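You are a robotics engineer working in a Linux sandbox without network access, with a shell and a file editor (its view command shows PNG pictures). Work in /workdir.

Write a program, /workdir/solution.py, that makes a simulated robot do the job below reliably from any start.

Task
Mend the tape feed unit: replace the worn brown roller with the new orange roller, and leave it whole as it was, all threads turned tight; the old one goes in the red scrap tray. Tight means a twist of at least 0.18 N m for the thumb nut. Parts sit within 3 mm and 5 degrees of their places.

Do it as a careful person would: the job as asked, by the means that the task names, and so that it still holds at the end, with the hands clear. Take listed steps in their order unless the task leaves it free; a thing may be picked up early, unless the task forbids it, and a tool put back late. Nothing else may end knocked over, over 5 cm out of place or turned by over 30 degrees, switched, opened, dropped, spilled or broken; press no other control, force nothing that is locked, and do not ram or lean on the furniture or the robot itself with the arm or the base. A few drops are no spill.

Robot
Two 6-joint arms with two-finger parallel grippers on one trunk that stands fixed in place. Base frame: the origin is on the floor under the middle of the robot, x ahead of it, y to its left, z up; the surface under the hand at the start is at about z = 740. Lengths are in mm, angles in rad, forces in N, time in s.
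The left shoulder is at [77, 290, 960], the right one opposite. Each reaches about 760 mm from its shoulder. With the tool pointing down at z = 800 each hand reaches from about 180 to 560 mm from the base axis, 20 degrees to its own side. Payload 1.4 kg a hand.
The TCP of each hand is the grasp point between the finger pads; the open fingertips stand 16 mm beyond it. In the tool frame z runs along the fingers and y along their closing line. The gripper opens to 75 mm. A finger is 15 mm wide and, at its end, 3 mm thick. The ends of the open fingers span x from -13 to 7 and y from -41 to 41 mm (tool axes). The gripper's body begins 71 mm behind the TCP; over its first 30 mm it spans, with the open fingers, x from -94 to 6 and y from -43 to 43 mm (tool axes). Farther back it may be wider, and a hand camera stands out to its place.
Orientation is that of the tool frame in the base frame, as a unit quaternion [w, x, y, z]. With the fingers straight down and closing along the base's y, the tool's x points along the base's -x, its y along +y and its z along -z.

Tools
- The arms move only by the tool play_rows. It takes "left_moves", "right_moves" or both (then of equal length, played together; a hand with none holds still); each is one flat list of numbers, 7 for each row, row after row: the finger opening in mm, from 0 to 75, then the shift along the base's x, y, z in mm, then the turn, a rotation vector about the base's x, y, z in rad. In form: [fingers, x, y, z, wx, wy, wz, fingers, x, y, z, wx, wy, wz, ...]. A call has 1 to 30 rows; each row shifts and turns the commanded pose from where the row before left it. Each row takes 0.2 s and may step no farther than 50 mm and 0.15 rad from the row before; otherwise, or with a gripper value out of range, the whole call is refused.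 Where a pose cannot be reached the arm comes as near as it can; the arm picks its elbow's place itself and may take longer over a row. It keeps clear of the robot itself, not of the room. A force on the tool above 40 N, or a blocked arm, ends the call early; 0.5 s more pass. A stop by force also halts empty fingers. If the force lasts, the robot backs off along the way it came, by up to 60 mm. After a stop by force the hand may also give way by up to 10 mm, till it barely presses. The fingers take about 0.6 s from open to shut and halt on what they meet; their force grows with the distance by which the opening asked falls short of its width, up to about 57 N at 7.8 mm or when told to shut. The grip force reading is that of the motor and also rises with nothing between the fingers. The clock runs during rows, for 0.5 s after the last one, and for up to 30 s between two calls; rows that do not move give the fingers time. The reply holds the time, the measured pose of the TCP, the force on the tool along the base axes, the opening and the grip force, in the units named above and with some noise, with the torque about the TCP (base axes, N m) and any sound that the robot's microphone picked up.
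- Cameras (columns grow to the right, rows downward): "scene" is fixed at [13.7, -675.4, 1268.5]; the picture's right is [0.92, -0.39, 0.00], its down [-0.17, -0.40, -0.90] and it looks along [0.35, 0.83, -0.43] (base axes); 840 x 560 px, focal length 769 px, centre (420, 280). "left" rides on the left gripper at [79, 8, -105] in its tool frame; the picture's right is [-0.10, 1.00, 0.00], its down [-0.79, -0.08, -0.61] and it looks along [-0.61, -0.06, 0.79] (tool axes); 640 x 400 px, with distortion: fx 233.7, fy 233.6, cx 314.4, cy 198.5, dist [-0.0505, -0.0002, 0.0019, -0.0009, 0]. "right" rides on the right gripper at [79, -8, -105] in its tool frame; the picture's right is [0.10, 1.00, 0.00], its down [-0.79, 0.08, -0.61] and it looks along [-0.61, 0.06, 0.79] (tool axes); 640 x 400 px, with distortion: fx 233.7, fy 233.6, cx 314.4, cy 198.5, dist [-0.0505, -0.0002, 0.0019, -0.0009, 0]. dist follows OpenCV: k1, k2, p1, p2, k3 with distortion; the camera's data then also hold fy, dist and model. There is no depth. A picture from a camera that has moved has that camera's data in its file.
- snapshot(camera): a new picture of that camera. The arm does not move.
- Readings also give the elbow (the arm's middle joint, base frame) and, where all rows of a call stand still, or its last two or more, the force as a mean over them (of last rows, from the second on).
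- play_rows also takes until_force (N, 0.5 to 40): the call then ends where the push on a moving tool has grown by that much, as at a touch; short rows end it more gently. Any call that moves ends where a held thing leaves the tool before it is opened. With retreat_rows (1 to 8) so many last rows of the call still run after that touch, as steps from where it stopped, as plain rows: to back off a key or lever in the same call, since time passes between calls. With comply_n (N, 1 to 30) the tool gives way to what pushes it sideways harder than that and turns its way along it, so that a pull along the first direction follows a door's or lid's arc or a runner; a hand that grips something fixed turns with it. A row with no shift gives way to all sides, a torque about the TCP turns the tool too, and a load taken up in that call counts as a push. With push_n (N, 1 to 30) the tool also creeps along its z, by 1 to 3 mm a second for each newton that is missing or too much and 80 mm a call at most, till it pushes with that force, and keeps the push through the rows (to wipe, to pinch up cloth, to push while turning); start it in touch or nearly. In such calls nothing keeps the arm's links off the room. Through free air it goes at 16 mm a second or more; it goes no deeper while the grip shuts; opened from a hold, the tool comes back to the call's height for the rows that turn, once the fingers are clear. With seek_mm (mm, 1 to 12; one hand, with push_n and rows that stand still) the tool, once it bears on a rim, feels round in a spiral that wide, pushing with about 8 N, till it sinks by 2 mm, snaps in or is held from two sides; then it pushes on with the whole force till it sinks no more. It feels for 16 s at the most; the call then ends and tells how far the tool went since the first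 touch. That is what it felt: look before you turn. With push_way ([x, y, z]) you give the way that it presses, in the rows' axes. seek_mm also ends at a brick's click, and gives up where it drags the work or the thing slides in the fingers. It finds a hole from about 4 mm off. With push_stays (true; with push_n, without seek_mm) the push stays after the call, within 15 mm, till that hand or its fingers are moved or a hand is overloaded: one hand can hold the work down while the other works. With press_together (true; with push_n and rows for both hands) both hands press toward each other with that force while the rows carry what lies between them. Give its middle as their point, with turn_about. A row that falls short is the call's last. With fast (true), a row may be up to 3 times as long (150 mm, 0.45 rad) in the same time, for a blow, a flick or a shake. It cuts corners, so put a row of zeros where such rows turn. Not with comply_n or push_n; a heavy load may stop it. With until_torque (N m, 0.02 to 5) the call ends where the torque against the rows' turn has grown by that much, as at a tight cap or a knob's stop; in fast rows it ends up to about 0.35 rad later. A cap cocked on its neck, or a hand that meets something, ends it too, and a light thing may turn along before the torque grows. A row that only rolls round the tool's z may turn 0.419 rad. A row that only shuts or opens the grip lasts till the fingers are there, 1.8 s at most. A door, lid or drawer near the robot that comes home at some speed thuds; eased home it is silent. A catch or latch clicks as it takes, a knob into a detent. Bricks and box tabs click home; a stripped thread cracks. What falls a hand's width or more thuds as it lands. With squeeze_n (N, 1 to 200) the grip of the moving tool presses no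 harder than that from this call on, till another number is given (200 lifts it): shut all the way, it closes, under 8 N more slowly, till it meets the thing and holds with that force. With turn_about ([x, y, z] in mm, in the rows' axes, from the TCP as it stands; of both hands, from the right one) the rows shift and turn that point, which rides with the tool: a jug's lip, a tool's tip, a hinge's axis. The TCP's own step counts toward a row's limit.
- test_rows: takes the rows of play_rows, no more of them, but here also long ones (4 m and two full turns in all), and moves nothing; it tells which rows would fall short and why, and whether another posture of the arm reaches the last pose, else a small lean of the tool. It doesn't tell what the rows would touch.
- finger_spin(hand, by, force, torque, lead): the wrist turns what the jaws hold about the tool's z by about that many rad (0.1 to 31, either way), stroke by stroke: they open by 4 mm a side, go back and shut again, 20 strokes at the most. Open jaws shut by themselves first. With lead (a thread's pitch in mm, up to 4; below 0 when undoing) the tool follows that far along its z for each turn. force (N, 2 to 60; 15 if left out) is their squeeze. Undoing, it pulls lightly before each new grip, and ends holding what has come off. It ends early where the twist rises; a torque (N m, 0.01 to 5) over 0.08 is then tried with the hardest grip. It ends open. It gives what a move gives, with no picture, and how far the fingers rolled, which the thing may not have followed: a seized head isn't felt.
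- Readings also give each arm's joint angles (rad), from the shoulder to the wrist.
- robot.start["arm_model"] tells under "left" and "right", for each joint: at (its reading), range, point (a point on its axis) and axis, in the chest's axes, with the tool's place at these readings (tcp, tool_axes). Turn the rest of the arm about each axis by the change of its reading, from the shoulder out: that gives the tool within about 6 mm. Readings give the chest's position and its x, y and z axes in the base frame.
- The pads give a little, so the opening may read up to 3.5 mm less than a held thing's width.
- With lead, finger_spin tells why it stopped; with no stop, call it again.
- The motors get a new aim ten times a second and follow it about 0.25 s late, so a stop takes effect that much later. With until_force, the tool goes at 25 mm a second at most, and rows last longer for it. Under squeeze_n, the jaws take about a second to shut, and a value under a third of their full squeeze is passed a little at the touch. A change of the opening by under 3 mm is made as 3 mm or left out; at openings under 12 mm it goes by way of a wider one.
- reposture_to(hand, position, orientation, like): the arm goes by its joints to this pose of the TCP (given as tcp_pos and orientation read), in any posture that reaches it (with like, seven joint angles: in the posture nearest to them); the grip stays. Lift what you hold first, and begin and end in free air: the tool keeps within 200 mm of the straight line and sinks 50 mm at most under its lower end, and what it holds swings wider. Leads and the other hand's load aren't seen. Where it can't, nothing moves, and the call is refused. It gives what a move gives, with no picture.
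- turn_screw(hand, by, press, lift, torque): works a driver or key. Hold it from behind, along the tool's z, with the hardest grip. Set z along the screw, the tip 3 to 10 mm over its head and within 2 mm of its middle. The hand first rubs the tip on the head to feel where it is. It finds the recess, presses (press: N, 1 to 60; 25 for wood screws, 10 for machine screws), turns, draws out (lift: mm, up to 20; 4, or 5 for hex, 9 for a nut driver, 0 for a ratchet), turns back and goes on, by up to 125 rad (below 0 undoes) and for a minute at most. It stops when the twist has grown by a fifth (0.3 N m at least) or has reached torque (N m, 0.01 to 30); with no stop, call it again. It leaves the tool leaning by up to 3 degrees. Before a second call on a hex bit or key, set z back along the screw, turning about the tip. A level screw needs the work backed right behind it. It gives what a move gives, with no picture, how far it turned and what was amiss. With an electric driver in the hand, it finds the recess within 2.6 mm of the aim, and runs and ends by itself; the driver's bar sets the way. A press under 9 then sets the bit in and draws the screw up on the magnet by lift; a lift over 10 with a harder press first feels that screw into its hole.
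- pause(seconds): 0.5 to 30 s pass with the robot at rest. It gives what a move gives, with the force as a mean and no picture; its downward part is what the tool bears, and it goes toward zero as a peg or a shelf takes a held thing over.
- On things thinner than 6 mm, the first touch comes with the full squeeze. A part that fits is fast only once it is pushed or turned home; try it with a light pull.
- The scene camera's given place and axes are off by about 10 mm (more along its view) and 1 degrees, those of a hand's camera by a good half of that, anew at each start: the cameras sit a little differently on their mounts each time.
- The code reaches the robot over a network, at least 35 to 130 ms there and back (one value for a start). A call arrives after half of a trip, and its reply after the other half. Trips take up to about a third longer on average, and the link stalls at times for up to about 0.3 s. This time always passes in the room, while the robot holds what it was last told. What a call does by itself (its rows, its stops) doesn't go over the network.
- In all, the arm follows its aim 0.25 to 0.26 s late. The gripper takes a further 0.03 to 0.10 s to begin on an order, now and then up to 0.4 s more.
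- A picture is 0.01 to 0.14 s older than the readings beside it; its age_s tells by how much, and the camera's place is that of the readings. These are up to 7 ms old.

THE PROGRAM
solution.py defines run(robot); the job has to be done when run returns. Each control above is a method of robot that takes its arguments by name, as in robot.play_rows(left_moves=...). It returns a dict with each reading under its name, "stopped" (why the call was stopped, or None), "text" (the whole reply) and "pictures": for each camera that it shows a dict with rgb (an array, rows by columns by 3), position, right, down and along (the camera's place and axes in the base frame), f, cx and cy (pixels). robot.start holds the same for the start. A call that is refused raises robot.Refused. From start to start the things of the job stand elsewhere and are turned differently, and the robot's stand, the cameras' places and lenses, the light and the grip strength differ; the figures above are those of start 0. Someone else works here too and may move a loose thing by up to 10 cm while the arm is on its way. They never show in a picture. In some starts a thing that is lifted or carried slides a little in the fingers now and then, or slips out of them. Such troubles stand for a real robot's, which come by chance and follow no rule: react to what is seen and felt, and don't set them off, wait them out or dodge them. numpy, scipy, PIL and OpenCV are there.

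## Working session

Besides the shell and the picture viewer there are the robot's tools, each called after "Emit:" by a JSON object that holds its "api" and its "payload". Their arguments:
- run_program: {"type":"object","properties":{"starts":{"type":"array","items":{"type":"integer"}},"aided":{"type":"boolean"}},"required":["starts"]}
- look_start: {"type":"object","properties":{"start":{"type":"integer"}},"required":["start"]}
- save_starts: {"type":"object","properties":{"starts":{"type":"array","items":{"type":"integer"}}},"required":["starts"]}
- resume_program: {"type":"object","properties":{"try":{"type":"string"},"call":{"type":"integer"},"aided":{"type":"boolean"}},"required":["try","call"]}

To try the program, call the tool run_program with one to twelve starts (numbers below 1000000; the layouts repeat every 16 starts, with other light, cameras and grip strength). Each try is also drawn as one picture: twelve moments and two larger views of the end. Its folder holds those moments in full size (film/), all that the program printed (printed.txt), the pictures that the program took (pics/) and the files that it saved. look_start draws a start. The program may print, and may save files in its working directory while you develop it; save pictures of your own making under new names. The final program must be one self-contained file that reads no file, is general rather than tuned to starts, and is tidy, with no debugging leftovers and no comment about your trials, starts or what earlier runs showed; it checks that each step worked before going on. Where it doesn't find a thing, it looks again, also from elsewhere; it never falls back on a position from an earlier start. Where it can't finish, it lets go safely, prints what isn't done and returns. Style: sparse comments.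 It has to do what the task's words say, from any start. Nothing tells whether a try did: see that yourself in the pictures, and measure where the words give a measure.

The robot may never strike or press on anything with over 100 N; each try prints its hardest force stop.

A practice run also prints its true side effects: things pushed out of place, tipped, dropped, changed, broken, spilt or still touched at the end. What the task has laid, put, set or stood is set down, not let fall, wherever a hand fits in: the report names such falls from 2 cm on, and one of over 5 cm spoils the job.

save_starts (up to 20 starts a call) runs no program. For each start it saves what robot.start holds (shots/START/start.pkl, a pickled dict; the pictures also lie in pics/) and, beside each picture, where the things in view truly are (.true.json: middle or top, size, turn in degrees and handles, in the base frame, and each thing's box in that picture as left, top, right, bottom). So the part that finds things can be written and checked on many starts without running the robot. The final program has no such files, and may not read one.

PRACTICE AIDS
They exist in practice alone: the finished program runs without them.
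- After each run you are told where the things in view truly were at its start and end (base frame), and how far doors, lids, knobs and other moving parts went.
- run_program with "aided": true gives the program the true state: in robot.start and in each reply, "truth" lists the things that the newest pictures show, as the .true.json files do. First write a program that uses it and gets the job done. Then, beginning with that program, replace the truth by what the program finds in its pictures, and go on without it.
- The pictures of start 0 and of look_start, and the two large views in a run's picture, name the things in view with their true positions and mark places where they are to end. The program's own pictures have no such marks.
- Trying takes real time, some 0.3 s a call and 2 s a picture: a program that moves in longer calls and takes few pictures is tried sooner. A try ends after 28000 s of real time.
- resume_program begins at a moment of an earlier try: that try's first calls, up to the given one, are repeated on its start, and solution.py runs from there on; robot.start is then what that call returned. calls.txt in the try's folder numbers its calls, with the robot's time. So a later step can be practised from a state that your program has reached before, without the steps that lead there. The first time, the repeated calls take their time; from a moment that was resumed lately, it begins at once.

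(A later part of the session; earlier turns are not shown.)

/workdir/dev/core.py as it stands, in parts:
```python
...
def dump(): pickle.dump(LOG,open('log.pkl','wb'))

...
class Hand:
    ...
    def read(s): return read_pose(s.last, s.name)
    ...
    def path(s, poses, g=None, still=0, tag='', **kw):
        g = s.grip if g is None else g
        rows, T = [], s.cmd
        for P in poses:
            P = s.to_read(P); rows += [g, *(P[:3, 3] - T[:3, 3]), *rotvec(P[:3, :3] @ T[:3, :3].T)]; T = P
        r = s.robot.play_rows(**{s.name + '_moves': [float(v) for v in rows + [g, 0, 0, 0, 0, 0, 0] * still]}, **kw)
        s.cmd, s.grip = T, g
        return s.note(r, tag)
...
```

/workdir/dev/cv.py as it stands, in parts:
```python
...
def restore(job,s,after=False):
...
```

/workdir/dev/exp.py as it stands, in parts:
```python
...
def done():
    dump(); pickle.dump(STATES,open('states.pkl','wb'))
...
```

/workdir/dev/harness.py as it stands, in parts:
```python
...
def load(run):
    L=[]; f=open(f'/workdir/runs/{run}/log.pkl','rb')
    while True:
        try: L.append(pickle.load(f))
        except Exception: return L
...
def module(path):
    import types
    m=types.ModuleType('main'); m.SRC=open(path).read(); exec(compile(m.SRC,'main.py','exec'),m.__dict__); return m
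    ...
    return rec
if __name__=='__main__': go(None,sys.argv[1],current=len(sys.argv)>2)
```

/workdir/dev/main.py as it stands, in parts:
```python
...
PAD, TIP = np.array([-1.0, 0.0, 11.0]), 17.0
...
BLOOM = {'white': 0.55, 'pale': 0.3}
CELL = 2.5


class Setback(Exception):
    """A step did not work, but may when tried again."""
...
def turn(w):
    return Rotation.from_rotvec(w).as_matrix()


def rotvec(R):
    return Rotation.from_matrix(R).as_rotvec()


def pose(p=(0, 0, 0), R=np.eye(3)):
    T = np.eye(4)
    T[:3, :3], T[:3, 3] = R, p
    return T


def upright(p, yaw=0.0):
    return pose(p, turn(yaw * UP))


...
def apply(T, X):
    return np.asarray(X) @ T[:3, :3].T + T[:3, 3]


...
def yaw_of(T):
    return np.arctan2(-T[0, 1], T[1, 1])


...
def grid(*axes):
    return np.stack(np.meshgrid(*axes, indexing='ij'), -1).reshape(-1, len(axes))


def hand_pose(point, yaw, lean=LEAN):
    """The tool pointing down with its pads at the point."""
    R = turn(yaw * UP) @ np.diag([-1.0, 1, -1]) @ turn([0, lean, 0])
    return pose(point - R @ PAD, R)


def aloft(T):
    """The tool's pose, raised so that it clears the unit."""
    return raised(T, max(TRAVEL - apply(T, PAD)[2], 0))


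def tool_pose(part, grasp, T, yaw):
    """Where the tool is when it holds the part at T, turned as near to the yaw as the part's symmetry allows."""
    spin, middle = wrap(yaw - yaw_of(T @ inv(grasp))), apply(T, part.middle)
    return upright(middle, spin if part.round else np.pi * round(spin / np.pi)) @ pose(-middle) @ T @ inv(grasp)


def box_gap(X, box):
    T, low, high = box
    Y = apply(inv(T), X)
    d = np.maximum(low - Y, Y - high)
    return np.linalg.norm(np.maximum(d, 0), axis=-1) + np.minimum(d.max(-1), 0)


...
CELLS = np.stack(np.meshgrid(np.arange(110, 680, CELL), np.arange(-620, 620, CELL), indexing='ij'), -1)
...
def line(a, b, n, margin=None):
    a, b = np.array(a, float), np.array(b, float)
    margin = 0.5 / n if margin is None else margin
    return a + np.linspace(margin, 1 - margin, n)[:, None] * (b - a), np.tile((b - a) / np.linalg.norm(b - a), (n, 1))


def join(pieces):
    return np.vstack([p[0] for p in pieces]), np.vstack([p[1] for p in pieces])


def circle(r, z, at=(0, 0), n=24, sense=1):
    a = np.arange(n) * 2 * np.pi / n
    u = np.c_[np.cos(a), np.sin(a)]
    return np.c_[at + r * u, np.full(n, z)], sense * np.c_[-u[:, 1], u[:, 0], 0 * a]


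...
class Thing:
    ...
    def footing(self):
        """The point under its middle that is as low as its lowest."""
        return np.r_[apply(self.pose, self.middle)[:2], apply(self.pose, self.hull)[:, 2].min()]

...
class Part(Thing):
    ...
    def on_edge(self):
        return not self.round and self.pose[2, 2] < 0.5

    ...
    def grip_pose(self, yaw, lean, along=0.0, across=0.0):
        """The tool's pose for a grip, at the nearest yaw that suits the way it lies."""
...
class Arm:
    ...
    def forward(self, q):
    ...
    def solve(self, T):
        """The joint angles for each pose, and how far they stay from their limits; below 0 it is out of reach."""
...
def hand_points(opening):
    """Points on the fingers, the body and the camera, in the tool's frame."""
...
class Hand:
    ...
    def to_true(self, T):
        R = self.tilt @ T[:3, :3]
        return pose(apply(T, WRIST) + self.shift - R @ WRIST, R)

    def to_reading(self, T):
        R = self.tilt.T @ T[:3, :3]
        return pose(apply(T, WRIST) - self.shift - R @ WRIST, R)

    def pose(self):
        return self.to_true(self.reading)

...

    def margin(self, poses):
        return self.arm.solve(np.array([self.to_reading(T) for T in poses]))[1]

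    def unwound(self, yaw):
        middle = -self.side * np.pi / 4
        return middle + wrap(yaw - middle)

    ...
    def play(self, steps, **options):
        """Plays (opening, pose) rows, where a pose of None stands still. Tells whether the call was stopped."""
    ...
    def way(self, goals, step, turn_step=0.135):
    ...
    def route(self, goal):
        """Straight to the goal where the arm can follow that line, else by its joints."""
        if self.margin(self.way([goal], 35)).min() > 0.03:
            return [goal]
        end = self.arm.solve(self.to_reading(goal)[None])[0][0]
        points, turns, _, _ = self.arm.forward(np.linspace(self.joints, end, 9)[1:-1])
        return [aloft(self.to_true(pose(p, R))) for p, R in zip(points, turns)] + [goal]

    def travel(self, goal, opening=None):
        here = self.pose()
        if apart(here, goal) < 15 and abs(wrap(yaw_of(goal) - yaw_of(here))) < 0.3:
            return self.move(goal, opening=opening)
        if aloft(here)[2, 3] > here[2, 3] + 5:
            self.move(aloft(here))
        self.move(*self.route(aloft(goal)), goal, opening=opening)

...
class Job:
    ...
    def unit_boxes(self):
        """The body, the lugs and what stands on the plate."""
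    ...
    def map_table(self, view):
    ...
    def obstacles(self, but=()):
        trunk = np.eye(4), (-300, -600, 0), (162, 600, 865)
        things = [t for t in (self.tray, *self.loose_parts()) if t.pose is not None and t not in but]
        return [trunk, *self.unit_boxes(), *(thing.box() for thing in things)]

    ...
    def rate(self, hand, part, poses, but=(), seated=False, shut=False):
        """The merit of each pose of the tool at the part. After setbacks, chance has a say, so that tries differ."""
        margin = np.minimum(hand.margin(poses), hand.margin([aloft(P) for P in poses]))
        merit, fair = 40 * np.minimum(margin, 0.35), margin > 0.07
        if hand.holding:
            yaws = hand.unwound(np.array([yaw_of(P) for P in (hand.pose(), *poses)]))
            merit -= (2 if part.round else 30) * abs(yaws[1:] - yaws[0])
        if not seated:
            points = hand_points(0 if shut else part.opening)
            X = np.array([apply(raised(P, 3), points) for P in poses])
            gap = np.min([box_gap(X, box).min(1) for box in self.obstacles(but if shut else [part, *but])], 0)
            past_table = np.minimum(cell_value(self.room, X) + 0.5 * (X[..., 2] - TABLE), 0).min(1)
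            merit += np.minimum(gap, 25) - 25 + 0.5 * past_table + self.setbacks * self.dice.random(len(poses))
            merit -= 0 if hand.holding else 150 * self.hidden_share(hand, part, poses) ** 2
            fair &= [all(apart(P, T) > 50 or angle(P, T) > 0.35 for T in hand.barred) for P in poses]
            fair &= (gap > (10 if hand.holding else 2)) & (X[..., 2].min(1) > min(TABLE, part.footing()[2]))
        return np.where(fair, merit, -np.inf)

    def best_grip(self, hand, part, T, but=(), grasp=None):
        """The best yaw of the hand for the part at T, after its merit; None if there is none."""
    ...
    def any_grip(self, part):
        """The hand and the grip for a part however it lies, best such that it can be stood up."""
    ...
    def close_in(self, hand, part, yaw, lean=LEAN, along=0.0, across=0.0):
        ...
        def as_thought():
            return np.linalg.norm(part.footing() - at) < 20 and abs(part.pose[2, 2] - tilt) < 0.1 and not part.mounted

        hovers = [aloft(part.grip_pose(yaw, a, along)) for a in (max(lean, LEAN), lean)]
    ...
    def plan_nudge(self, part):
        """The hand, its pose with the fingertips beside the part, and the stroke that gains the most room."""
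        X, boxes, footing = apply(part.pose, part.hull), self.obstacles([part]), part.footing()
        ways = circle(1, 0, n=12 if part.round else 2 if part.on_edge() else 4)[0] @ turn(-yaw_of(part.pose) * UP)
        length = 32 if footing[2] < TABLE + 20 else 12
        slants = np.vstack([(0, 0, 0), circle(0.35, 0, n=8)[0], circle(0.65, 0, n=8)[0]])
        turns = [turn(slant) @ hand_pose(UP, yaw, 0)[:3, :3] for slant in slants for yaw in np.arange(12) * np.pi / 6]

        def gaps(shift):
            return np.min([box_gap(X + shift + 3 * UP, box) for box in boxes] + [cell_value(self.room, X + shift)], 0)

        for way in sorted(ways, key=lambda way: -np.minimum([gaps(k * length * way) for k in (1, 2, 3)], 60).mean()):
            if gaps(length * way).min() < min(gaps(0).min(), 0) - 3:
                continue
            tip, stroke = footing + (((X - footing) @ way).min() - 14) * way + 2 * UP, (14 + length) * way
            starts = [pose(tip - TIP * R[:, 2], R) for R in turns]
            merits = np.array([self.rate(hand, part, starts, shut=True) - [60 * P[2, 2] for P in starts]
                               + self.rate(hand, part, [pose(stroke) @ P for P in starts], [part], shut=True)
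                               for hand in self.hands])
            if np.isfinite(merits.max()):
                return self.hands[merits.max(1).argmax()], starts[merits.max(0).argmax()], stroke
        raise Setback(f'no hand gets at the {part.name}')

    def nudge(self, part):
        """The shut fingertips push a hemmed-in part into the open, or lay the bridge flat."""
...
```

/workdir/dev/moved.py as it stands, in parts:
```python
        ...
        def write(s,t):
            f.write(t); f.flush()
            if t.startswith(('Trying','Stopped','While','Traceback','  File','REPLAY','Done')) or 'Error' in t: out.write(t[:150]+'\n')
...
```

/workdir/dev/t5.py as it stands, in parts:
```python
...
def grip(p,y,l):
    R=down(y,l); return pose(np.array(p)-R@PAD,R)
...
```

View /workdir/view/m322.png

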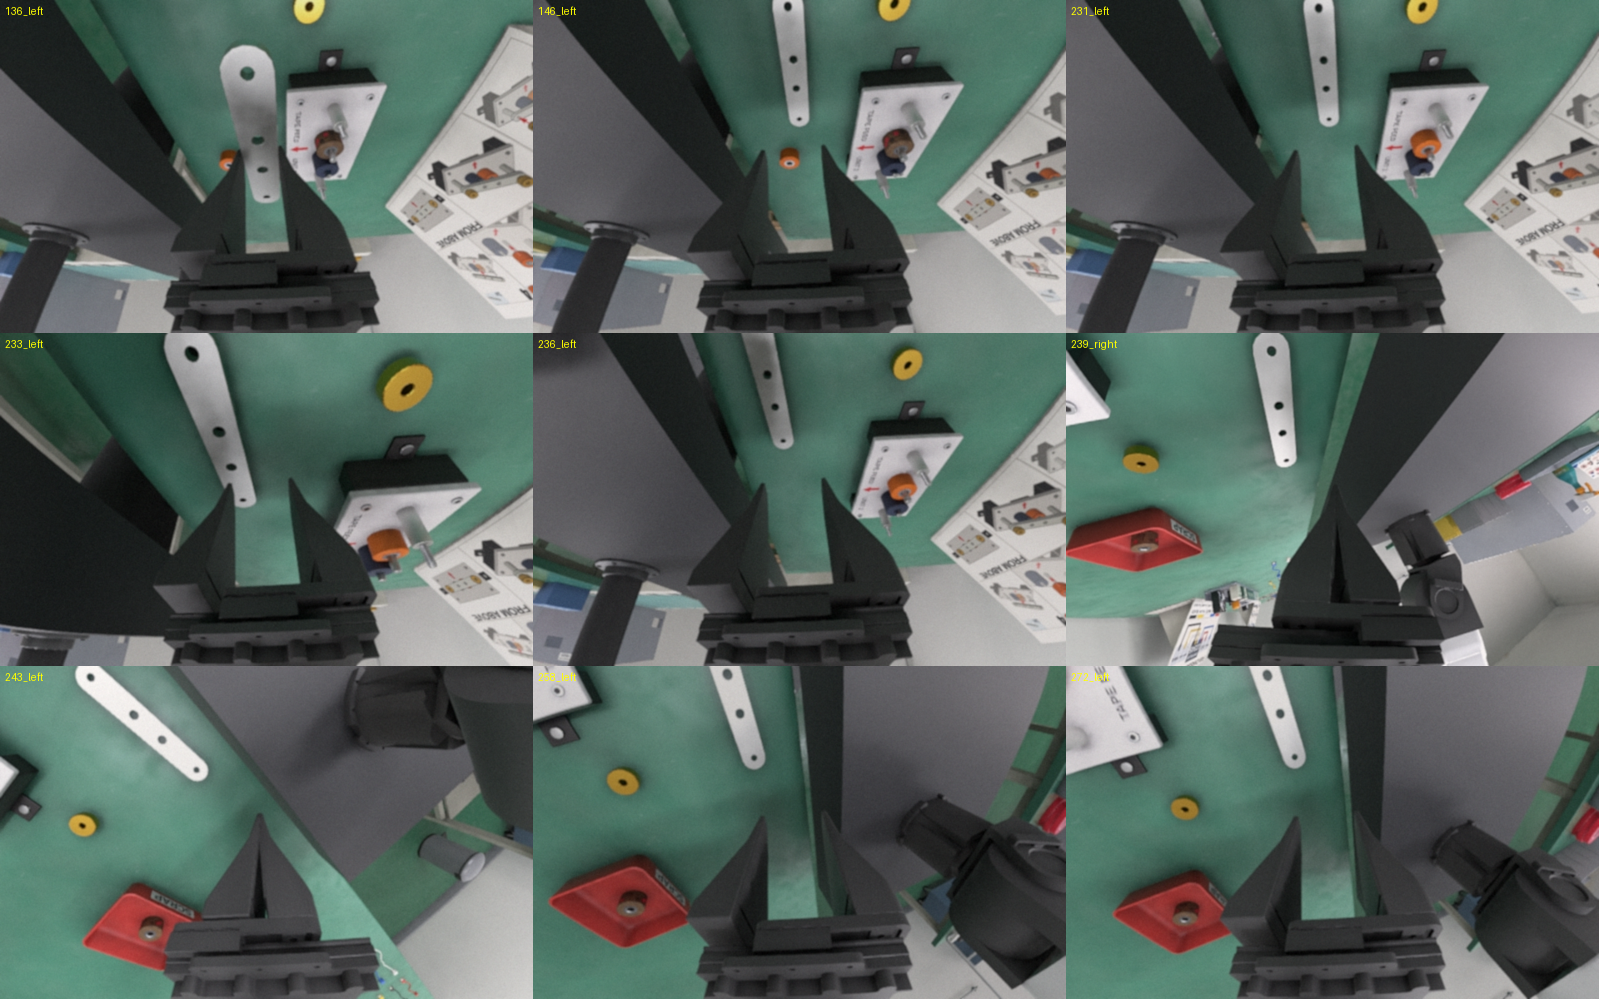

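```bash
cd /workdir; cat > dev/probe_body.py <<'E'
"""Dev only: where the robot's body stops the hand."""
import pickle, numpy as np, harness, re, time
def go(robot,N=6,show=True,seed=0):
    m=harness.module('/workdir/dev/main.py'); job=m.Job(robot); rng=np.random.default_rng(seed); out=[]
    for h in job.hands: h.travel(h.rest_pose,41)
    t0=time.time()
    for opening in (41,0):
      for h in job.hands:
        h.play([(opening,None)]*3); n=0
        while n<N:
            y=h.side*rng.uniform(-200,450); z=rng.choice([746,750,775,800,865,865,900]); yaw=h.unwound(rng.uniform(-np.pi,np.pi))
            R=m.hand_pose(m.UP,yaw,np.radians(rng.choice([-45,-30,-15,-15,-15,0,15,35])))[:3,:3]
            if rng.random()<.4: R=m.turn(m.circle(rng.choice([.2,.35,.65]),0,n=8)[0][rng.integers(8)])@m.hand_pose(m.UP,yaw,0)[:3,:3]
            P=lambda x,z: m.pose(np.array([x,y,z])-R@m.PAD,R)
            mid=m.hand_pose(np.array([380,y,900]),yaw/2,0)
            if h.margin([P(x,z) for x in (340,280,220)]+[mid,P(340,900)]).min()<.05: continue
            xs=np.arange(330,149,-7.5); goals=[mid,P(340,900),P(340,z)]+[P(x,z) for x in xs]
            rows=[];a=h.aim
            for T in goals: rows+=[opening,*(T[:3,3]-a[:3,3]),*m.rotvec(T[:3,:3]@a[:3,:3].T)]; a=T
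            try: r=robot.test_rows(**{h.name+'_moves':[round(float(v),5) for v in rows]})
            except robot.Refused as e: print('refused',e); n+=1; continue
            n+=1; out.append(dict(hand=h.name,opening=opening,goals=goals,text=r['text'],margin=h.margin(goals)))
            if show: print(h.name,round(y),z,round(np.degrees(yaw)),list(r.keys()),r['text'][:700])
    pickle.dump(out,open('body.pkl','wb')); print(len(out),time.time()-t0)
E
cat > solution.py <<'E'
import sys; sys.path.insert(0,'/workdir/dev')
import probe_body
def run(robot): probe_body.go(robot,1)
E
```

```text
(no output)
```

Emit:
{"api": "run_program", "payload": {"starts": [2], "aided": true}}

```text
start 2: the program ran to its end; ended at 10 s after 10 calls; force stops 0; side effects: none; picture: runs/057_start2/film.png
truly, at the start (base frame, mm): blue pinch roller middle [367.0, 47.0, 794.0], turned -90.0 degrees; orange roller middle [226.0, 15.0, 751.0], turned 153.0 degrees; bearing bridge middle [367.0, 63.0, 814.0], turned -90.0 degrees; thumb nut middle [367.0, 125.0, 826.0], turned -90.0 degrees; thumb nut middle [367.0, 1.0, 826.0], turned -90.0 degrees; worn brown roller middle [367.0, 80.0, 791.0], turned -90.0 degrees; red scrap tray inside top [417.0, 363.0, 744.0], turned -87.0 degrees; red scrap tray middle [417.0, 363.0, 757.0], turned -87.0 degrees; leaflet middle [660.0, -12.0, 873.0], turned -86.0 degrees
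truly, at the end (base frame, mm): blue pinch roller middle [367.0, 47.0, 794.0], turned -90.0 degrees; orange roller middle [226.0, 15.0, 751.0], turned 153.0 degrees; bearing bridge middle [367.0, 63.0, 814.0], turned -90.0 degrees; thumb nut middle [367.0, 125.0, 826.0], turned -90.0 degrees; thumb nut middle [367.0, 1.0, 826.0], turned -90.0 degrees; worn brown roller middle [367.0, 80.0, 791.0], turned -90.0 degrees; red scrap tray inside top [417.0, 363.0, 744.0], turned -87.0 degrees; red scrap tray middle [417.0, 363.0, 757.0], turned -87.0 degrees
left 393 800 83 ['stopped', 'text', 'left hand would fall short', 'truth', 'pictures'] left hand would fall short: row 21, 22, 23, 24, 25, 26, 27, 28 (row 21: the arm would meet the robot's body; short by 7.0 mm and 0.0 rad; no clear posture reaches the last pose from here)
right -152 746 -28 ['stopped', 'text', 'right hand would fall short', 'truth', 'pictures'] right hand would fall short: row 24, 25, 26, 27, 28 (row 24: the arm would meet the robot's body; short by 10.0 mm and 0.0 rad; no clear posture reaches the last pose from here)
left 236 800 42 ['stopped', 'text', 'left hand would fall short', 'truth', 'pictures'] left hand would fall short: row 22, 23, 24, 25, 26, 27, 28 (row 22: the arm would meet the robot's body; short by 4.0 mm and 0.0 rad; no clear posture reaches the last pose from here)
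right -438 775 54 ['stopped', 'text', 'right hand would fall short', 'truth', 'pictures'] right hand would fall short: row 23, 24, 25, 26, 27, 28 (row 23: the arm would meet the robot's body; short by 9.0 mm and 0.0 rad; no clear posture reaches the last pose from here)
4 7.14952278137207
```

```bash
cd /workdir; sed -i 's/go(robot,1)/go(robot,110,False,1)/' solution.py; cat solution.py
```

```text
import sys; sys.path.insert(0,'/workdir/dev')
import probe_body
def run(robot): probe_body.go(robot,110,False,1)
```

Emit:
{"api": "run_program", "payload": {"starts": [2], "aided": true}}

```text
start 2: the program ran to its end; ended at 45 s after 446 calls; force stops 0; side effects: none; picture: runs/058_start2/film.png
truly, at the start (base frame, mm): blue pinch roller middle [367.0, 47.0, 794.0], turned -90.0 degrees; orange roller middle [226.0, 15.0, 751.0], turned 153.0 degrees; bearing bridge middle [367.0, 63.0, 814.0], turned -90.0 degrees; thumb nut middle [367.0, 125.0, 826.0], turned -90.0 degrees; thumb nut middle [367.0, 1.0, 826.0], turned -90.0 degrees; worn brown roller middle [367.0, 80.0, 791.0], turned -90.0 degrees; red scrap tray inside top [417.0, 363.0, 744.0], turned -87.0 degrees; red scrap tray middle [417.0, 363.0, 757.0], turned -87.0 degrees; leaflet middle [660.0, -12.0, 873.0], turned -86.0 degrees
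truly, at the end (base frame, mm): blue pinch roller middle [367.0, 47.0, 794.0], turned -90.0 degrees; orange roller middle [226.0, 15.0, 751.0], turned 153.0 degrees; bearing bridge middle [367.0, 63.0, 814.0], turned -90.0 degrees; thumb nut middle [367.0, 125.0, 826.0], turned -90.0 degrees; thumb nut middle [367.0, 1.0, 826.0], turned -90.0 degrees; worn brown roller middle [367.0, 80.0, 791.0], turned -90.0 degrees; red scrap tray inside top [417.0, 363.0, 744.0], turned -87.0 degrees; red scrap tray middle [417.0, 363.0, 757.0], turned -87.0 degrees
440 197.82232666015625
```

```bash
cd /workdir; cp dev/main.py solution.py; cat > dev/t71.py <<'E'
import sys,pickle,re,numpy as np; sys.path.insert(0,'/workdir/dev')
import harness; m=harness.module('/workdir/dev/main.py')
def data():
    D=[]
    for d in pickle.load(open('/workdir/runs/058_start2/body.pkl','rb')):
        t=d['text']; g=re.search(r'row (\d+): (.*?); short by (\S+) mm and (\S+) rad',t)
        if not g: D.append((d,None,'free',0)); continue
        D.append((d,int(g[1])-1,g[2],float(g[3])))
    return D
if __name__=='__main__':
    from collections import Counter
    D=data(); print(Counter((w,i is not None and i<4) for d,i,w,s in D))
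    import matplotlib; matplotlib.use('Agg'); import matplotlib.pyplot as plt
    f,ax=plt.subplots(1,2,figsize=(16,8)); trunk=np.eye(4),(-300,-600,0),(162,600,865)
    G=[]
    for d,i,w,s in D:
        if i is None or i<4 or 'body' not in w: continue
        T=d['goals'][i-1]; X=m.apply(T,m.hand_points(d['opening'])); g=m.box_gap(X,trunk); k=g.argmin()
        G.append((g[k],*X[k],*m.hand_points(d['opening'])[k],d['opening'],*m.apply(T,m.PAD)))
    G=np.array(G); c=np.where(G[:,7]>0,'r','b')
    ax[0].scatter(G[:,3],G[:,0],c=c,s=10); ax[0].set_xlabel('z of nearest point'); ax[0].set_ylabel('gap at last free pose'); ax[0].grid()
    ax[1].scatter(abs(G[:,2]),G[:,0],c=G[:,10],s=10); ax[1].set_xlabel('|y|'); ax[1].grid()
    plt.tight_layout(); plt.savefig('/workdir/view/body.png',dpi=75)
E
python3 dev/t71.py
```

```text
Counter({("the arm would meet the robot's body", False): 383, ('free', False): 45, ('joint 6 at its end (1 is at the shoulder)', False): 9, ('joint 6 at its end (1 is at the shoulder)', True): 2, ("the arm would meet the robot's body", True): 1})Traceback (most recent call last):
  File "/workdir/dev/t71.py", line 13, in <module>
    import matplotlib; matplotlib.use('Agg'); import matplotlib.pyplot as plt
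    ^^^^^^^^^^^^^^^^^
ModuleNotFoundError: No module named 'matplotlib'
```

```bash
cd /workdir; python3 - <<'E'
s=open('dev/t71.py').read()
s=s.replace("    import matplotlib; matplotlib.use('Agg'); import matplotlib.pyplot as plt\n    f,ax=plt.subplots(1,2,figsize=(16,8)); trunk","    trunk")
s=s[:s.index("    G=np.array(G)")]+'''    G=np.array(G); import cv2
    im=np.full((500,1200,3),255,np.uint8)
    for g in range(-40,121,20):
        cv2.line(im,(0,380-3*g),(1200,380-3*g),(200,200,200)); cv2.putText(im,str(g),(0,378-3*g),0,.4,(0,0,0))
    for z in range(740,1041,50): cv2.putText(im,str(z),(30+int((z-740)*1.8),495),0,.4,(0,0,0))
    for y in range(0,501,100): cv2.putText(im,str(y),(640+y,495),0,.4,(0,0,0))
    for g in G:
        cv2.circle(im,(40+int((g[3]-740)*1.8),int(380-3*g[0])),3,(0,0,255) if g[7] else (255,0,0),-1)
        cv2.circle(im,(650+int(abs(g[2])),int(380-3*g[0])),3,(0,160,0) if g[10]>830 else (0,0,0),-1)
    cv2.imwrite('/workdir/view/body.png',im)
'''
open('dev/t71.py','w').write(s)
E
python3 dev/t71.py
```

```text
Counter({("the arm would meet the robot's body", False): 383, ('free', False): 45, ('joint 6 at its end (1 is at the shoulder)', False): 9, ('joint 6 at its end (1 is at the shoulder)', True): 2, ("the arm would meet the robot's body", True): 1})
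```

View /workdir/view/body.png

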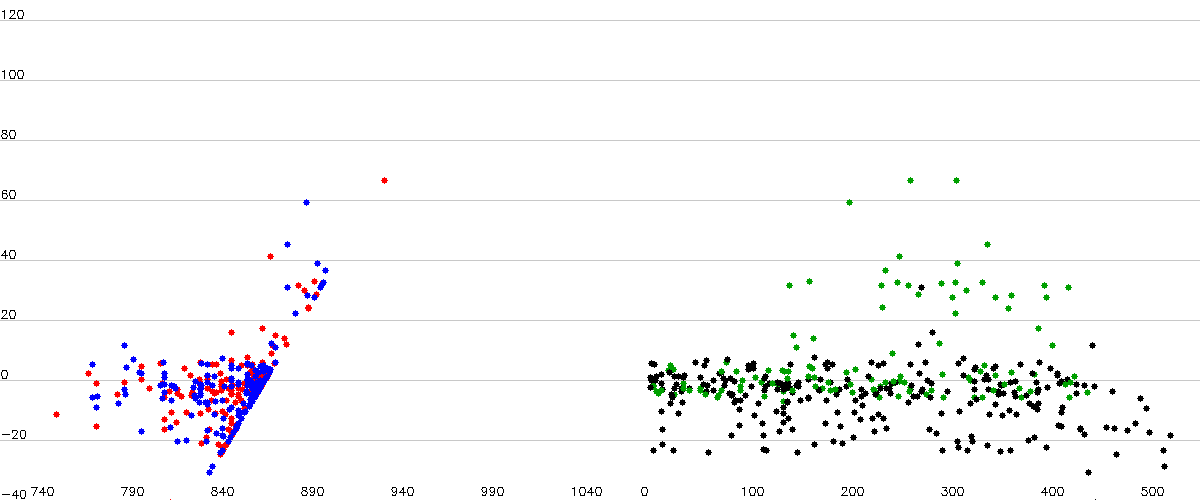

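```bash
cd /workdir; cat dev/moved.py; cat > dev/t72.py <<'E'
import sys; sys.path.insert(0,'/workdir/dev')
from t71 import *
from collections import defaultdict
D=[x for x in data() if x[2]=='free' or (x[1]>=4 and 'body' in x[2])]
def pair(x):
    d,i,w,s=x
    return d['goals'][-1 if i is None else i-1], None if i is None else d['goals'][i]
trunk=np.eye(4),(-300,-600,0),(162,600,865)
S=defaultdict(list)
for x in D:
    a,b=pair(x)
    if b is None: continue
    P=m.hand_points(x[0]['opening']); X=m.apply(a,P); g=m.box_gap(X,trunk); k=g.argmin()
    if g[k]>9: 
        r=np.hypot(X[:,0]-77,abs(X[:,1])-290); j=r.argmin(); print('far',g[k].round(),'r',r[j].round(),P[j].round(),X[j].round(),'pad',m.apply(a,m.PAD).round(),x[0]['margin'][x[1]-1].round(2))
    else: S[tuple((abs(P[k])*[np.sign(P[k][0]),1,np.sign(P[k][2])]-[0,x[0]['opening']/2*(k<152),0]).round().astype(int).tolist())].append(g[k])
for k,v in sorted(S.items(),key=lambda kv:-len(kv[1]))[:16]: print(k,len(v),np.percentile(v,[0,50,100]).round())
E
python3 dev/t72.py | cut -c1-130
```

```text
"""Dev only: rebuilds the state of an earlier try with its own code, then goes on with the present code."""
import sys,io,glob,contextlib,traceback,pickle
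import numpy as np, harness
def go(robot,run,oldpatch=None,patch=None,stop_after=99):
    L=harness.load(run); upto=min(range(1,len(L)),key=lambda i:abs(L[i][2].get('time',-9)-robot.start['time']))
    old=harness.module(f'/workdir/runs/{run}/used.txt'); r0=harness.Rec(None,run,upto); harness.instrument(old,r0)
    if oldpatch: oldpatch(old,r0)
    buf=io.StringIO()
    with contextlib.redirect_stdout(buf):
        try: old.run(r0)
        except harness.End: pass
    done=buf.getvalue().count('Done: '); job=r0.job
    out=sys.stdout; f=open('details.txt','w')
    class Tee:
        def write(s,t):
            f.write(t); f.flush()
            if t.startswith(('Trying','Stopped','While','Traceback','  File','REPLAY','Done')) or 'Error' in t: out.write(t[:150]+'\n')
        def flush(s): out.flush()
    sys.stdout=Tee()
    try:
        m=harness.module('/workdir/dev/main.py'); rec=harness.Rec(robot); rec.start=r0.start; rec.n=upto; rec.job=job; harness.instrument(m,rec)
        open('used.txt','w').write(m.SRC)
        if patch: patch(m,rec)
        for o in (job,*job.hands,*[h.arm for h in job.hands],*job.parts,job.unit,job.tray): o.__class__=getattr(m,type(o).__name__)
        for h in job.hands: h.robot=rec; h.__dict__.setdefault('gains',np.ones(3))
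        for t in job.parts: t.__dict__.setdefault('missed',False)
        att=m.Job.attempt; st=[0]
        def attempt(s,step):
            st[0]+=1
            if st[0]<=done: return
            if st[0]>done+stop_after: raise m.Impasse('probe over')
            if st[0]==done+1:
                first=[1]
                def again():
                    if first: first.pop(); raise m.Setback('resumed')
                    return step()
                return att(s,again)
            return att(s,step)
        m.Job.attempt=attempt
        job.run()
    except Exception: traceback.print_exc(file=sys.stdout)
    finally: sys.stdout=out

def pick(robot,cases,**k):
    """cases: (run, call); takes the one whose time fits"""
    import re,drops
    def t(run,call):
        for l in open(f'/workdir/runs/{run}/calls.txt'):
            w=l.split()
            if w[0]==str(call): return float(w[1])
    run,call=min(cases,key=lambda c:abs(t(*c)-robot.start['time']))
    src=open(f"/workdir/runs/{run}/solution.py").read(); g=re.search(r"patch=(drops.*)\)\s*$",src)
    print('case',run,call)
    go(robot,run,eval(g.group(1)) if g else None,**k)
far 32.0 r 39.0 [-55. -52. -72.] [114. 279. 937.] pad [210. 323. 900.] 0.34
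far 11.0 r 45.0 [100. -28. -85.] [101. 328. 957.] pad [195. 382. 865.] 0.6
far 41.0 r 45.0 [100.   0. -85.] [122. 285. 965.] pad [218. 272. 865.] 0.6
far 28.0 r 47.0 [-25.  52. -72.] [121. 306. 986.] pad [172. 310. 900.] 0.25
far 14.0 r 24.0 [ 100.  -28. -120.] [ 97. 277. 978.] pad [218. 251. 865.] 0.52
far 15.0 r 45.0 [ 100.   28. -120.] [ 91. 247. 965.] pad [195. 162. 865.] 0.55
far 67.0 r 55.0 [ 100.    0. -120.] [132. 289. 965.] pad [262. 277. 865.] 0.58
far 29.0 r 44.0 [-25. -52. -55.] [107. 258. 958.] pad [172. 258. 900.] 0.32
far 28.0 r 57.0 [  6. -52. -72.] [118. 329. 978.] pad [158. 373. 900.] 0.41
far 29.0 r 49.0 [  6.  52. -55.] [125. 294. 966.] pad [158. 252. 900.] 0.31
far 33.0 r 29.0 [ 100.   28. -120.] [  93.  266. 1000.] pad [195. 178. 900.] 0.63
far 32.0 r 53.0 [-55. -52. -55.] [ 115. -327.  979.] pad [ 172. -308.  900.] 0.19
far 33.0 r 33.0 [ 100.   28. -120.] [ 110. -294.  928.] pad [ 255. -238.  865.] 0.37
far 24.0 r 46.0 [  6.  52. -72.] [ 123. -290.  957.] pad [ 172. -228.  900.] 0.3
far 12.0 r 37.0 [ 100.    0. -120.] [ 114. -291.  915.] pad [ 232. -301.  800.] 0.42
far 17.0 r 38.0 [100.  28. -85.] [ 102. -319.  969.] pad [ 188. -365.  865.] 0.57
far 16.0 r 31.0 [ 100.   28. -120.] [  98. -312.  926.] pad [ 202. -349.  800.] 0.4
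far 67.0 r 51.0 [ 100.    0. -120.] [ 127. -281.  965.] pad [ 255. -250.  865.] 0.57
far 32.0 r 42.0 [ 100.  -28. -120.] [  93. -251.  928.] pad [ 218. -158.  865.] 0.39
far 30.0 r 35.0 [ -10.   35. -180.] [ 103. -313. 1067.] pad [ 202. -316.  900.] 0.37
far 24.0 r 27.0 [100. -28. -85.] [  82. -317. 1012.] pad [ 165. -344.  900.] 0.33
far 31.0 r 53.0 [ 100.   28. -120.] [ 107. -333.  921.] pad [ 255. -409.  900.] 0.31
far 59.0 r 47.0 [ 100.   28. -120.] [123. 280. 965.] pad [232. 202. 865.] 0.56
far 12.0 r 50.0 [ -55.  -43. -100.] [126. 279. 982.] pad [180. 299. 865.] 0.33
far 33.0 r 28.0 [100. -28. -85.] [100. 306. 898.] pad [210. 222. 865.] 0.31
far 11.0 r 50.0 [ 100.  -28. -120.] [ 90. 241. 965.] pad [180. 141. 865.] 0.56
far 22.0 r 47.0 [ -75.  -43. -100.] [117. 267. 953.] pad [202. 335. 865.] 0.32
far 33.0 r 41.0 [ 100.  -28. -120.] [104. 259. 928.] pad [232. 172. 865.] 0.38
far 28.0 r 60.0 [ -10.   35. -140.] [ 133.  311. 1048.] pad [158. 351. 900.] 0.28
far 28.0 r 44.0 [-94.  43. -50.] [111. 318. 921.] pad [202. 245. 900.] 0.32
far 31.0 r 48.0 [ 100.  -28. -120.] [ 98. 333. 965.] pad [202. 418. 865.] 0.52
far 31.0 r 45.0 [100. -28. -85.] [120. 278. 896.] pad [225. 283. 800.] 0.51
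far 37.0 r 24.0 [  40.   28. -120.] [ 100. -295.  998.] pad [ 188. -247.  900.] 0.3
far 45.0 r 29.0 [ 100.  -28. -120.] [ 105. -282.  976.] pad [ 218. -338.  865.] 0.49
far 12.0 r 95.0 [100. -28. -85.] [ 171. -309.  873.] pad [ 210. -367.  750.] 0.59
far 39.0 r 15.0 [100. -28. -85.] [  91. -296.  996.] pad [ 195. -307.  900.] 0.43
far 31.0 r 38.0 [ -10.  -35. -140.] [ 107. -267. 1013.] pad [ 195. -327.  900.] 0.36
(100, 28, -120) 53 [-20.  -4.   7.]
(100, 28, -85) 48 [-81. -14.   7.]
(-94, 43, -50) 33 [-44.  -2.   6.]
(6, 31, -55) 32 [-6. -3.  5.]
(6, 4, 10) 28 [-4.  1.  5.]
(6, 3, 17) 18 [-12.   0.   5.]
(70, 28, -85) 13 [-24. -13.   6.]
(-94, 43, -100) 11 [-16.  -7.   6.]
(6, 31, -72) 10 [-8. -1.  0.]
(-50, 17, -33) 10 [-4.  1.  5.]
(40, 28, -85) 8 [-24. -16.   6.]
(-5, 3, 16) 8 [-4. -2. -1.]
(0, 3, 17) 6 [-6. -5. -4.]
(-8, 3, 13) 6 [-4. -2.  1.]
(6, 5, 3) 5 [-0.  4.  9.]
(-75, 43, -50) 5 [-11.   4.   6.]
```

```bash
cd /workdir; cat > dev/t73.py <<'E'
import glob,re,numpy as np
n=0
for f in sorted(glob.glob('/workdir/runs/0[2-4]*/details.txt')):
    if 'drops' in open(f.replace('details.txt','solution.py')).read() or 'moved' in open(f.replace('details.txt','solution.py')).read(): continue
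    n+=1; last={}; by=''
    for l in open(f):
        if ' look ' in l: by=l.split()[2]
        if re.search(r' (shut|release|sink)<',l) or 'slipped' in l: 
            last.pop('thumb nut',None)
            if 'slipped' in l or 'nudge' in l: last={}
        g=re.search(r'spot (.*?) True .*\[([^\[\]]*)\] err \[(.*?)\]',l)
        if g:
            p=np.array(g[2].split(),float)-np.array(g[3].split(),float)
            if g[1] in last and 'park' not in by and np.linalg.norm((p-last[g[1]])[:2])>12: print(f[14:26],g[1],last[g[1]][:2].round(),p[:2].round(),(p-last[g[1]])[:2].round(),by)
            last[g[1]]=p
print(n)
E
python3 dev/t73.py | cut -c1-120 | tail -40
```

```text
020_start33/ thumb nut [-108.   44.] [-91.  96.] [17. 52.] close_in<pick<fetch
022_start53/ thumb nut [-105.   42.] [-81. 102.] [24. 59.] find<close_in<pick
022_start56/ bridge [-183.    0.] [-162.   32.] [21. 32.] close_in<pick<fetch
022_start56/ bridge [-162.   32.] [-147.   56.] [15. 23.] find<close_in<pick
022_start60/ worn roller [-59. 136.] [-32. 154.] [27. 18.] close_in<pick<fetch
022_start60/ worn roller [-32. 154.] [ 17. 180.] [49. 26.] find<close_in<pick
022_start62/ thumb nut [ -57. -138.] [-104. -142.] [-47.  -4.] close_in<pick<fetch
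034_start112 bridge [-135.  206.] [-153.  158.] [-18. -48.] close_in<pick<fetch
034_start112 bridge [-153.  158.] [-165.  126.] [-12. -32.] drag_clear<shift<fetch
034_start114 thumb nut [ -63. -132.] [-71. -62.] [-8. 71.] close_in<pick<fetch
034_start117 bridge [-56. 190.] [-108.  220.] [-52.  31.] close_in<pick<fetch
034_start120 thumb nut [-105.   46.] [-94. -18.] [ 11. -64.] close_in<pick<fetch
034_start120 thumb nut [-94. -18.] [-90. -46.] [  4. -27.] find<close_in<pick
041_start128 thumb nut [-104.  -48.] [-122.   22.] [-18.  69.] close_in<pick<fetch
041_start131 thumb nut [ -58. -138.] [-75. -84.] [-17.  54.] close_in<pick<fetch
041_start132 orange roller [-83. -86.] [-123.  -22.] [-40.  64.] close_in<pick<fetch
041_start132 orange roller [-123.  -22.] [-133.   -6.] [-10.  16.] find<close_in<pick
042_start145 bridge [-63. 116.] [-16. 136.] [47. 21.] close_in<pick<fetch
043_start136 thumb nut [-104.  -48.] [-159.  -14.] [-55.  35.] close_in<pick<fetch
043_start136 thumb nut [-159.  -14.] [-176.   -2.] [-17.  11.] find<close_in<pick
043_start151 thumb nut [-107.   44.] [-56.   2.] [ 51. -41.] close_in<pick<fetch
043_start155 bridge [-60. 200.] [-64. 252.] [-4. 52.] close_in<pick<fetch
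043_start159 bridge [-60. 182.] [-45. 232.] [15. 50.] close_in<pick<fetch
043_start159 bridge [-45. 232.] [-34. 272.] [11. 39.] find<close_in<pick
044_start158 thumb nut [-29. 148.] [ 48. 170.] [77. 23.] find<close_in<pick
044_start161 orange roller [-104.  -66.] [-165.  -60.] [-61.   7.] close_in<pick<fetch
045_start169 thumb nut [-34. 144.] [-65. 198.] [-31.  54.] close_in<pick<fetch
045_start172 thumb nut [ -93. -154.] [-158. -126.] [-65.  29.] close_in<pick<fetch
95
```

```bash
cd /workdir; python3 - <<'E'
s=open('dev/main.py').read()
def rep(a,b):
    global s
    assert s.count(a)==1,(s.count(a),a); s=s.replace(a,b)
rep("""CELL = 2.5
""","""CELL = 2.5
BODY = [(np.eye(4), (-300, -600, 0), (162, 600, 865)),
        *((np.eye(4), (20, y - 55, 0), (135, y + 55, 1070)) for y in (-290, 290))]
""")
rep("""def tool_pose(part""",'''def outward(T):
    """The tool's pose, moved ahead so that the hand can turn clear of the robot's body."""
    return pose((max(310 - apply(T, PAD)[0], 0), 0, 0)) @ T


def tool_pose(part''')
rep("""    def margin(self, poses):
        return self.arm.solve(np.array([self.to_reading(T) for T in poses]))[1]
""",'''    def margin(self, poses, opening=46):
        """How far each pose keeps from the joints' limits and from the body, where 100 mm count as 1 rad."""
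        T = np.array([self.to_reading(P) for P in poses])
        X = hand_points(opening) @ T[:, :3, :3].swapaxes(1, 2) + T[:, None, :3, 3]
        return np.min([self.arm.solve(T)[1], *(box_gap(X, box).min(1) / 100 for box in BODY)], 0)
''')
rep('''        """Straight to the goal where the arm can follow that line, else by its joints."""
        if self.margin(self.way([goal], 35)).min() > 0.03:
            return [goal]
        end = self.arm.solve(self.to_reading(goal)[None])[0][0]
        points, turns, _, _ = self.arm.forward(np.linspace(self.joints, end, 9)[1:-1])
        return [aloft(self.to_true(pose(p, R))) for p, R in zip(points, turns)] + [goal]
''','''        """Straight to the goal where the arm can follow that line, else by its joints or wide of the body."""
        end = self.arm.solve(self.to_reading(goal)[None])[0][0]
        points, turns, _, _ = self.arm.forward(np.linspace(self.joints, end, 9)[1:-1])
        by_joints = [aloft(self.to_true(pose(p, R))) for p, R in zip(points, turns)]
        routes = [[*via, goal] for via in ([], by_joints, [outward(self.pose()), outward(goal)])]
        return max(routes, key=lambda goals: min(self.margin(self.way(goals, 35)).min(), 0.03))
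''')
rep("""        trunk = np.eye(4), (-300, -600, 0), (162, 600, 865)
""","")
rep("return [trunk, *self.unit_boxes()","return [BODY[0], *self.unit_boxes()")
rep("""        margin = np.minimum(hand.margin(poses), hand.margin([aloft(P) for P in poses]))
        merit, fair""","""        opening = 0 if shut else part.opening
        margin = np.minimum(hand.margin(poses, opening), hand.margin([aloft(P) for P in poses], opening))
        merit, fair""")
rep("points = hand_points(0 if shut else part.opening)","points = hand_points(opening)")
rep("""            return np.linalg.norm(part.footing() - at) < 20 and abs(part.pose[2, 2] - tilt) < 0.1 and not part.mounted
""","""            same = np.linalg.norm(part.footing() - at) < 20 and abs(part.pose[2, 2] - tilt) < 0.1 and not part.mounted
            return same and hand.margin([part.grip_pose(yaw, lean, along, across)], part.opening)[0] > 0.02
""")
open('dev/main.py','w').write(s)
E
cat dev/cv.py | head -30; ls cache | tr '\n' ' ' | cut -c1-900
```

```text
"""Rebuilds job/hand/view from the cache."""
import sys,pickle,glob,copy,types
sys.path.insert(0,'/workdir/dev')
import numpy as np, cv2, harness
m=harness.module('/workdir/dev/main.py')
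def runs(pat='019_*'): return sorted(p.split('/')[-1][:-4] for p in glob.glob(f'/workdir/cache/{pat}.pkl'))
def load(run):
    st,L=pickle.load(open(f'/workdir/cache/{run}.pkl','rb'))
    job=m.Job(types.SimpleNamespace(start=st,Refused=KeyError))
    U0=np.array([t['centre'] for t in st['truth'] if t['name']=='bearing bridge'][0])-[0,-.5,34]
    for h in job.hands:
        s=[s for s in L if s['hand']==h.name][0]; v=m.View(s['picture']); v.hide_hand(s['tool'],s['width'])
        cast=v.rgb[cv2.erode(v.hidden,np.ones((15,15)))>0].mean(0)/(.99,1,.95); h.gains=cast[1]/cast
    return job,L,U0
def restore(job,s,after=False):
    h=job.hands[s['hand']=='right']; h.tool,h.width,h.reading=s['tool'],s['width'],s['reading']
    h.shift,h.tilt,h.grasp=(s['shift2'],s['tilt2'],s['grasp2']) if after else (s['shift'],s['tilt'],s['grasp'])
    h.holding=s['held']; h.part=job.parts[s['holding']] if s['held'] else None
    for t,d in zip((*job.parts,job.unit,job.tray),s['things']): t.__dict__.update(copy.deepcopy(d))
    v=m.View(s['picture'],*[h.gains]*hasattr(m,'FINGER_GREY')); v.hide_hand(h.tool,h.width)
    if after:
        if h.holding: v.cover(v.hidden,m.apply(h.tool@h.grasp,h.part.corners()))
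        v.place,v.sighted=s['place'],s['sighted']
    return h,v
018_start1.pkl 018_start12.pkl 019_start10.pkl 019_start11.pkl 019_start13.pkl 019_start14.pkl 019_start2.pkl 019_start3.pkl 019_start4.pkl 019_start5.pkl 019_start6.pkl 019_start7.pkl 019_start8.pkl 019_start9.pkl 022_start48.pkl 022_start49.pkl 022_start50.pkl 022_start51.pkl 022_start52.pkl 022_start53.pkl 022_start56.pkl 022_start59.pkl 022_start60.pkl 022_start61.pkl 022_start62.pkl 022_start63.pkl 023_start64.pkl 023_start65.pkl 023_start66.pkl 023_start67.pkl 023_start68.pkl 023_start69.pkl 023_start70.pkl 023_start71.pkl 023_start72.pkl 023_start73.pkl 023_start74.pkl 023_start76.pkl 025_start66.pkl 025_start67.pkl 025_start69.pkl 025_start78.pkl 025_start79.pkl 025_start80.pkl 025_start82.pkl 041_start129.pkl 041_start130.pkl 042_start142.pkl 042_start144.pkl 042_start145.pkl 042_start146.pkl 042_start147.pkl 043_start148.pkl 043_start149.pkl 043_start150.pkl 043_start151.pkl 04
```

```bash
cd /workdir; cat > dev/t74.py <<'E'
"""what is planned for parts near the deck"""
import sys,time; sys.path.insert(0,'/workdir/dev')
from cv import *
run,which=sys.argv[1:3]
job,L,U0=load(run)
for s in L[:5]:
    if 'survey' not in s['by']: continue
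    h,v=restore(job,s,True)
    if job.unit.pose is not None: job.map_table(v)
restore(job,L[5],True)
U=job.unit.pose; print(U[:2,3].round(),'table edge',[int(m.CELLS[np.argmax(job.room[:,int((y+620)/2.5)]>0),0,0]) for y in (-200,0,200)])
for p in job.parts: p.missed=False
for h in job.hands: h.holding=False; h.reading=h.rest_pose; h.shift=np.zeros(3); h.tilt=np.eye(3)
for n,y in zip(job.nuts,(-150,150)): n.mounted=False; n.pose=U@m.pose((-30,y,-40))
part=getattr(job,which)
if which=='bridge': job.new.pose=U@m.pose((0,16.5,0)); job.new.mounted=True
for yaw in ((0,.3) if which=='bridge' else (0,)):
  print('yaw',yaw,'y',list(range(-250,301,50)))
  for x in (190,200,210,220,230):
    t=f'{x}:'
    for y in range(-250,301,50):
        part.pose=m.upright((x+20*(yaw>0),y,740),yaw); part.mounted=False
        g=[h.name[0] for h in job.hands if job.best_grip(h,part,part.pose)]
        if g: t+=' %6s'%(''.join(g).upper()); continue
        g=job.any_grip(part)
        if g: t+=' %6s'%('any'+g[0].name[0]); continue
        try:
            h,P,st=job.plan_nudge(part); t+=' %6s'%(h.name[0]+'%.0f'%np.degrees(np.arctan2(st[1],st[0])))
        except m.Setback: t+='      -'
    print(t,flush=True)
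E
time python3 dev/t74.py 042_start146 bridge; python3 dev/t74.py 042_start146 new
```

```text
[356.  70.] table edge [155, 145, 185]
yaw 0 y [-250, -200, -150, -100, -50, 0, 50, 100, 150, 200, 250, 300]
190:    r90    r90    r90    r90   l-90   l-90   l-90   l-90   l-90   l-90   l-90   l-90
200:     r0     r0     r0     r0     r0   l-90   l-90     l0     l0     l0     l0     l0
210:     r0     r0     r0    r90   r-90   l-90   l-90   l-90   l-90     l0     l0     l0
220:   anyr   anyl   anyl   anyl   anyl   anyl   anyl   anyl   anyl   anyl   anyl   anyl
230:      R     LR     LR     LR     LR     LR     LR     LR     LR     LR      L      L
yaw 0.3 y [-250, -200, -150, -100, -50, 0, 50, 100, 150, 200, 250, 300]
190:   anyr   anyr   anyr   anyr   anyl   anyl   anyl   anyl   anyl   anyl   anyl   anyl
200:   anyr   anyr   anyr   anyr   anyl   anyl   anyl   anyl   anyl   anyl   anyl   anyl
210:   anyr   anyr   anyr   anyr   anyl   anyl   anyl   anyr   anyl   anyl   anyl   anyl
220:      R     LR     LR     LR     LR     LR     LR     LR     LR      L      L      L
230:      R     LR     LR     LR     LR     LR     LR     LR     LR      L      L      L
[356.  70.] table edge [155, 145, 185]
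yaw 0 y [-250, -200, -150, -100, -50, 0, 50, 100, 150, 200, 250, 300]
190:   anyr   anyr   anyr   anyr   anyr   anyr   anyl   anyl   anyl   anyl   anyl   anyl
200:   anyr   anyr   anyr   anyr   anyr   anyr   anyl   anyl   anyl   anyl   anyl   anyl
210:   anyr   anyr   anyr   anyr   anyr   anyr   anyr   anyl   anyl   anyl   anyl   anyl
220:   anyr   anyr   anyr   anyr   anyr   anyr   anyl   anyl   anyl   anyl   anyl   anyl
230:      R     LR     LR     LR     LR     LR     LR     LR     LR     LR      L      L
real	0m39.835s
user	0m39.648s
sys	0m0.130s
```

```bash
cd /workdir; python3 - <<'E'
s=open('dev/main.py').read()
def rep(a,b):
    global s
    assert s.count(a)==1,(s.count(a),a); s=s.replace(a,b)
rep('''the stroke that gains the most room."""''','''the stroke that best clears it for a grip."""''')
rep("""        for way in sorted(ways, key=lambda way: -np.minimum([gaps(k * length * way) for k in (1, 2, 3)], 60).mean()):
""","""        def gain(way):
            here, part.pose = part.pose, pose(length * way) @ part.pose
            freed, part.pose = not part.on_edge() and self.any_grip(part) is not None, here
            return freed, np.minimum([gaps(k * length * way) for k in (1, 2, 3)], 60).mean()

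        for way in sorted(ways, key=gain, reverse=True):
""")
open('dev/main.py','w').write(s)
E
python3 dev/t74.py 042_start146 bridge | head -7
cat > dev/shove.py <<'E'
"""Dev only: pushes a parked part toward the deck before it is fetched, unknown to the job."""
import numpy as np
def make(targets):
    def patch(m,rec):
        put=m.Job.put_on; done=[]
        seed=int(abs(rec.start['left_tcp_pos'][0]*10)+abs(rec.start['right_tcp_pos'][1]*10)); target=targets[seed%len(targets)]
        def put_on(s,part):
            if part is s.bridge and not done:
                done.append(1); old=part.pose.copy(); plan=m.Job.plan_nudge
                tr=[t for t in rec.start['truth'] if t['name']=='bearing bridge'][0]['centre']; off=tr[0]-s.unit.pose[0,3]
                def p2(s,part):
                    f=part.footing(); way=np.array([-1.,0,0]); tip=f-27*way+2*m.UP; stroke=(11+f[0]+off-target)*way
                    starts=[m.pose(tip-m.TIP*R[:,2],R) for R in [m.hand_pose(m.UP,y,0)[:3,:3] for y in (-np.pi/2,np.pi/2)]]
                    M=np.array([np.minimum(h.margin(starts,0),h.margin([m.pose(stroke)@P for P in starts],0))-.001*abs(h.side*150-f[1]) for h in s.hands])
                    return s.hands[M.max(1).argmax()],starts[M.max(0).argmax()],stroke
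                m.Job.plan_nudge=p2
                try: s.nudge(part)
                finally: m.Job.plan_nudge=plan
                print('Trying: shoved to',target,(part.pose[:2,3]+[off,0]).round(),round(np.degrees(m.yaw_of(part.pose)))); part.pose=old
            return put(s,part)
        m.Job.put_on=put_on
    return patch
E
cat > solution.py <<'E'
import sys; sys.path.insert(0,'/workdir/dev')
import harness, shove
def run(robot): harness.go(robot,patch=shove.make([200,207,214]))
E
awk 'length>120' dev/main.py
```

```text
[356.  70.] table edge [155, 145, 185]
yaw 0 y [-250, -200, -150, -100, -50, 0, 50, 100, 150, 200, 250, 300]
190:    r90    r90    r90    r90   l-90   l-90   l-90   l-90   l-90   l-90   l-90   l-90
200:     r0     r0     r0     r0     r0   l-90     l0     l0     l0     l0     l0     l0
210:     r0     r0     r0     r0     r0     r0     r0     l0     l0     l0     l0     l0
220:   anyr   anyl   anyl   anyl   anyl   anyl   anyl   anyl   anyl   anyl   anyl   anyl
230:      R     LR     LR     LR     LR     LR     LR     LR     LR     LR      L      L
Traceback (most recent call last):
  File "/workdir/dev/t74.py", line 30, in <module>
    print(t,flush=True)
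    ~~~~~^^^^^^^^^^^^^^
BrokenPipeError: [Errno 32] Broken pipe
Exception ignored on flushing sys.stdout:
BrokenPipeError: [Errno 32] Broken pipe
```

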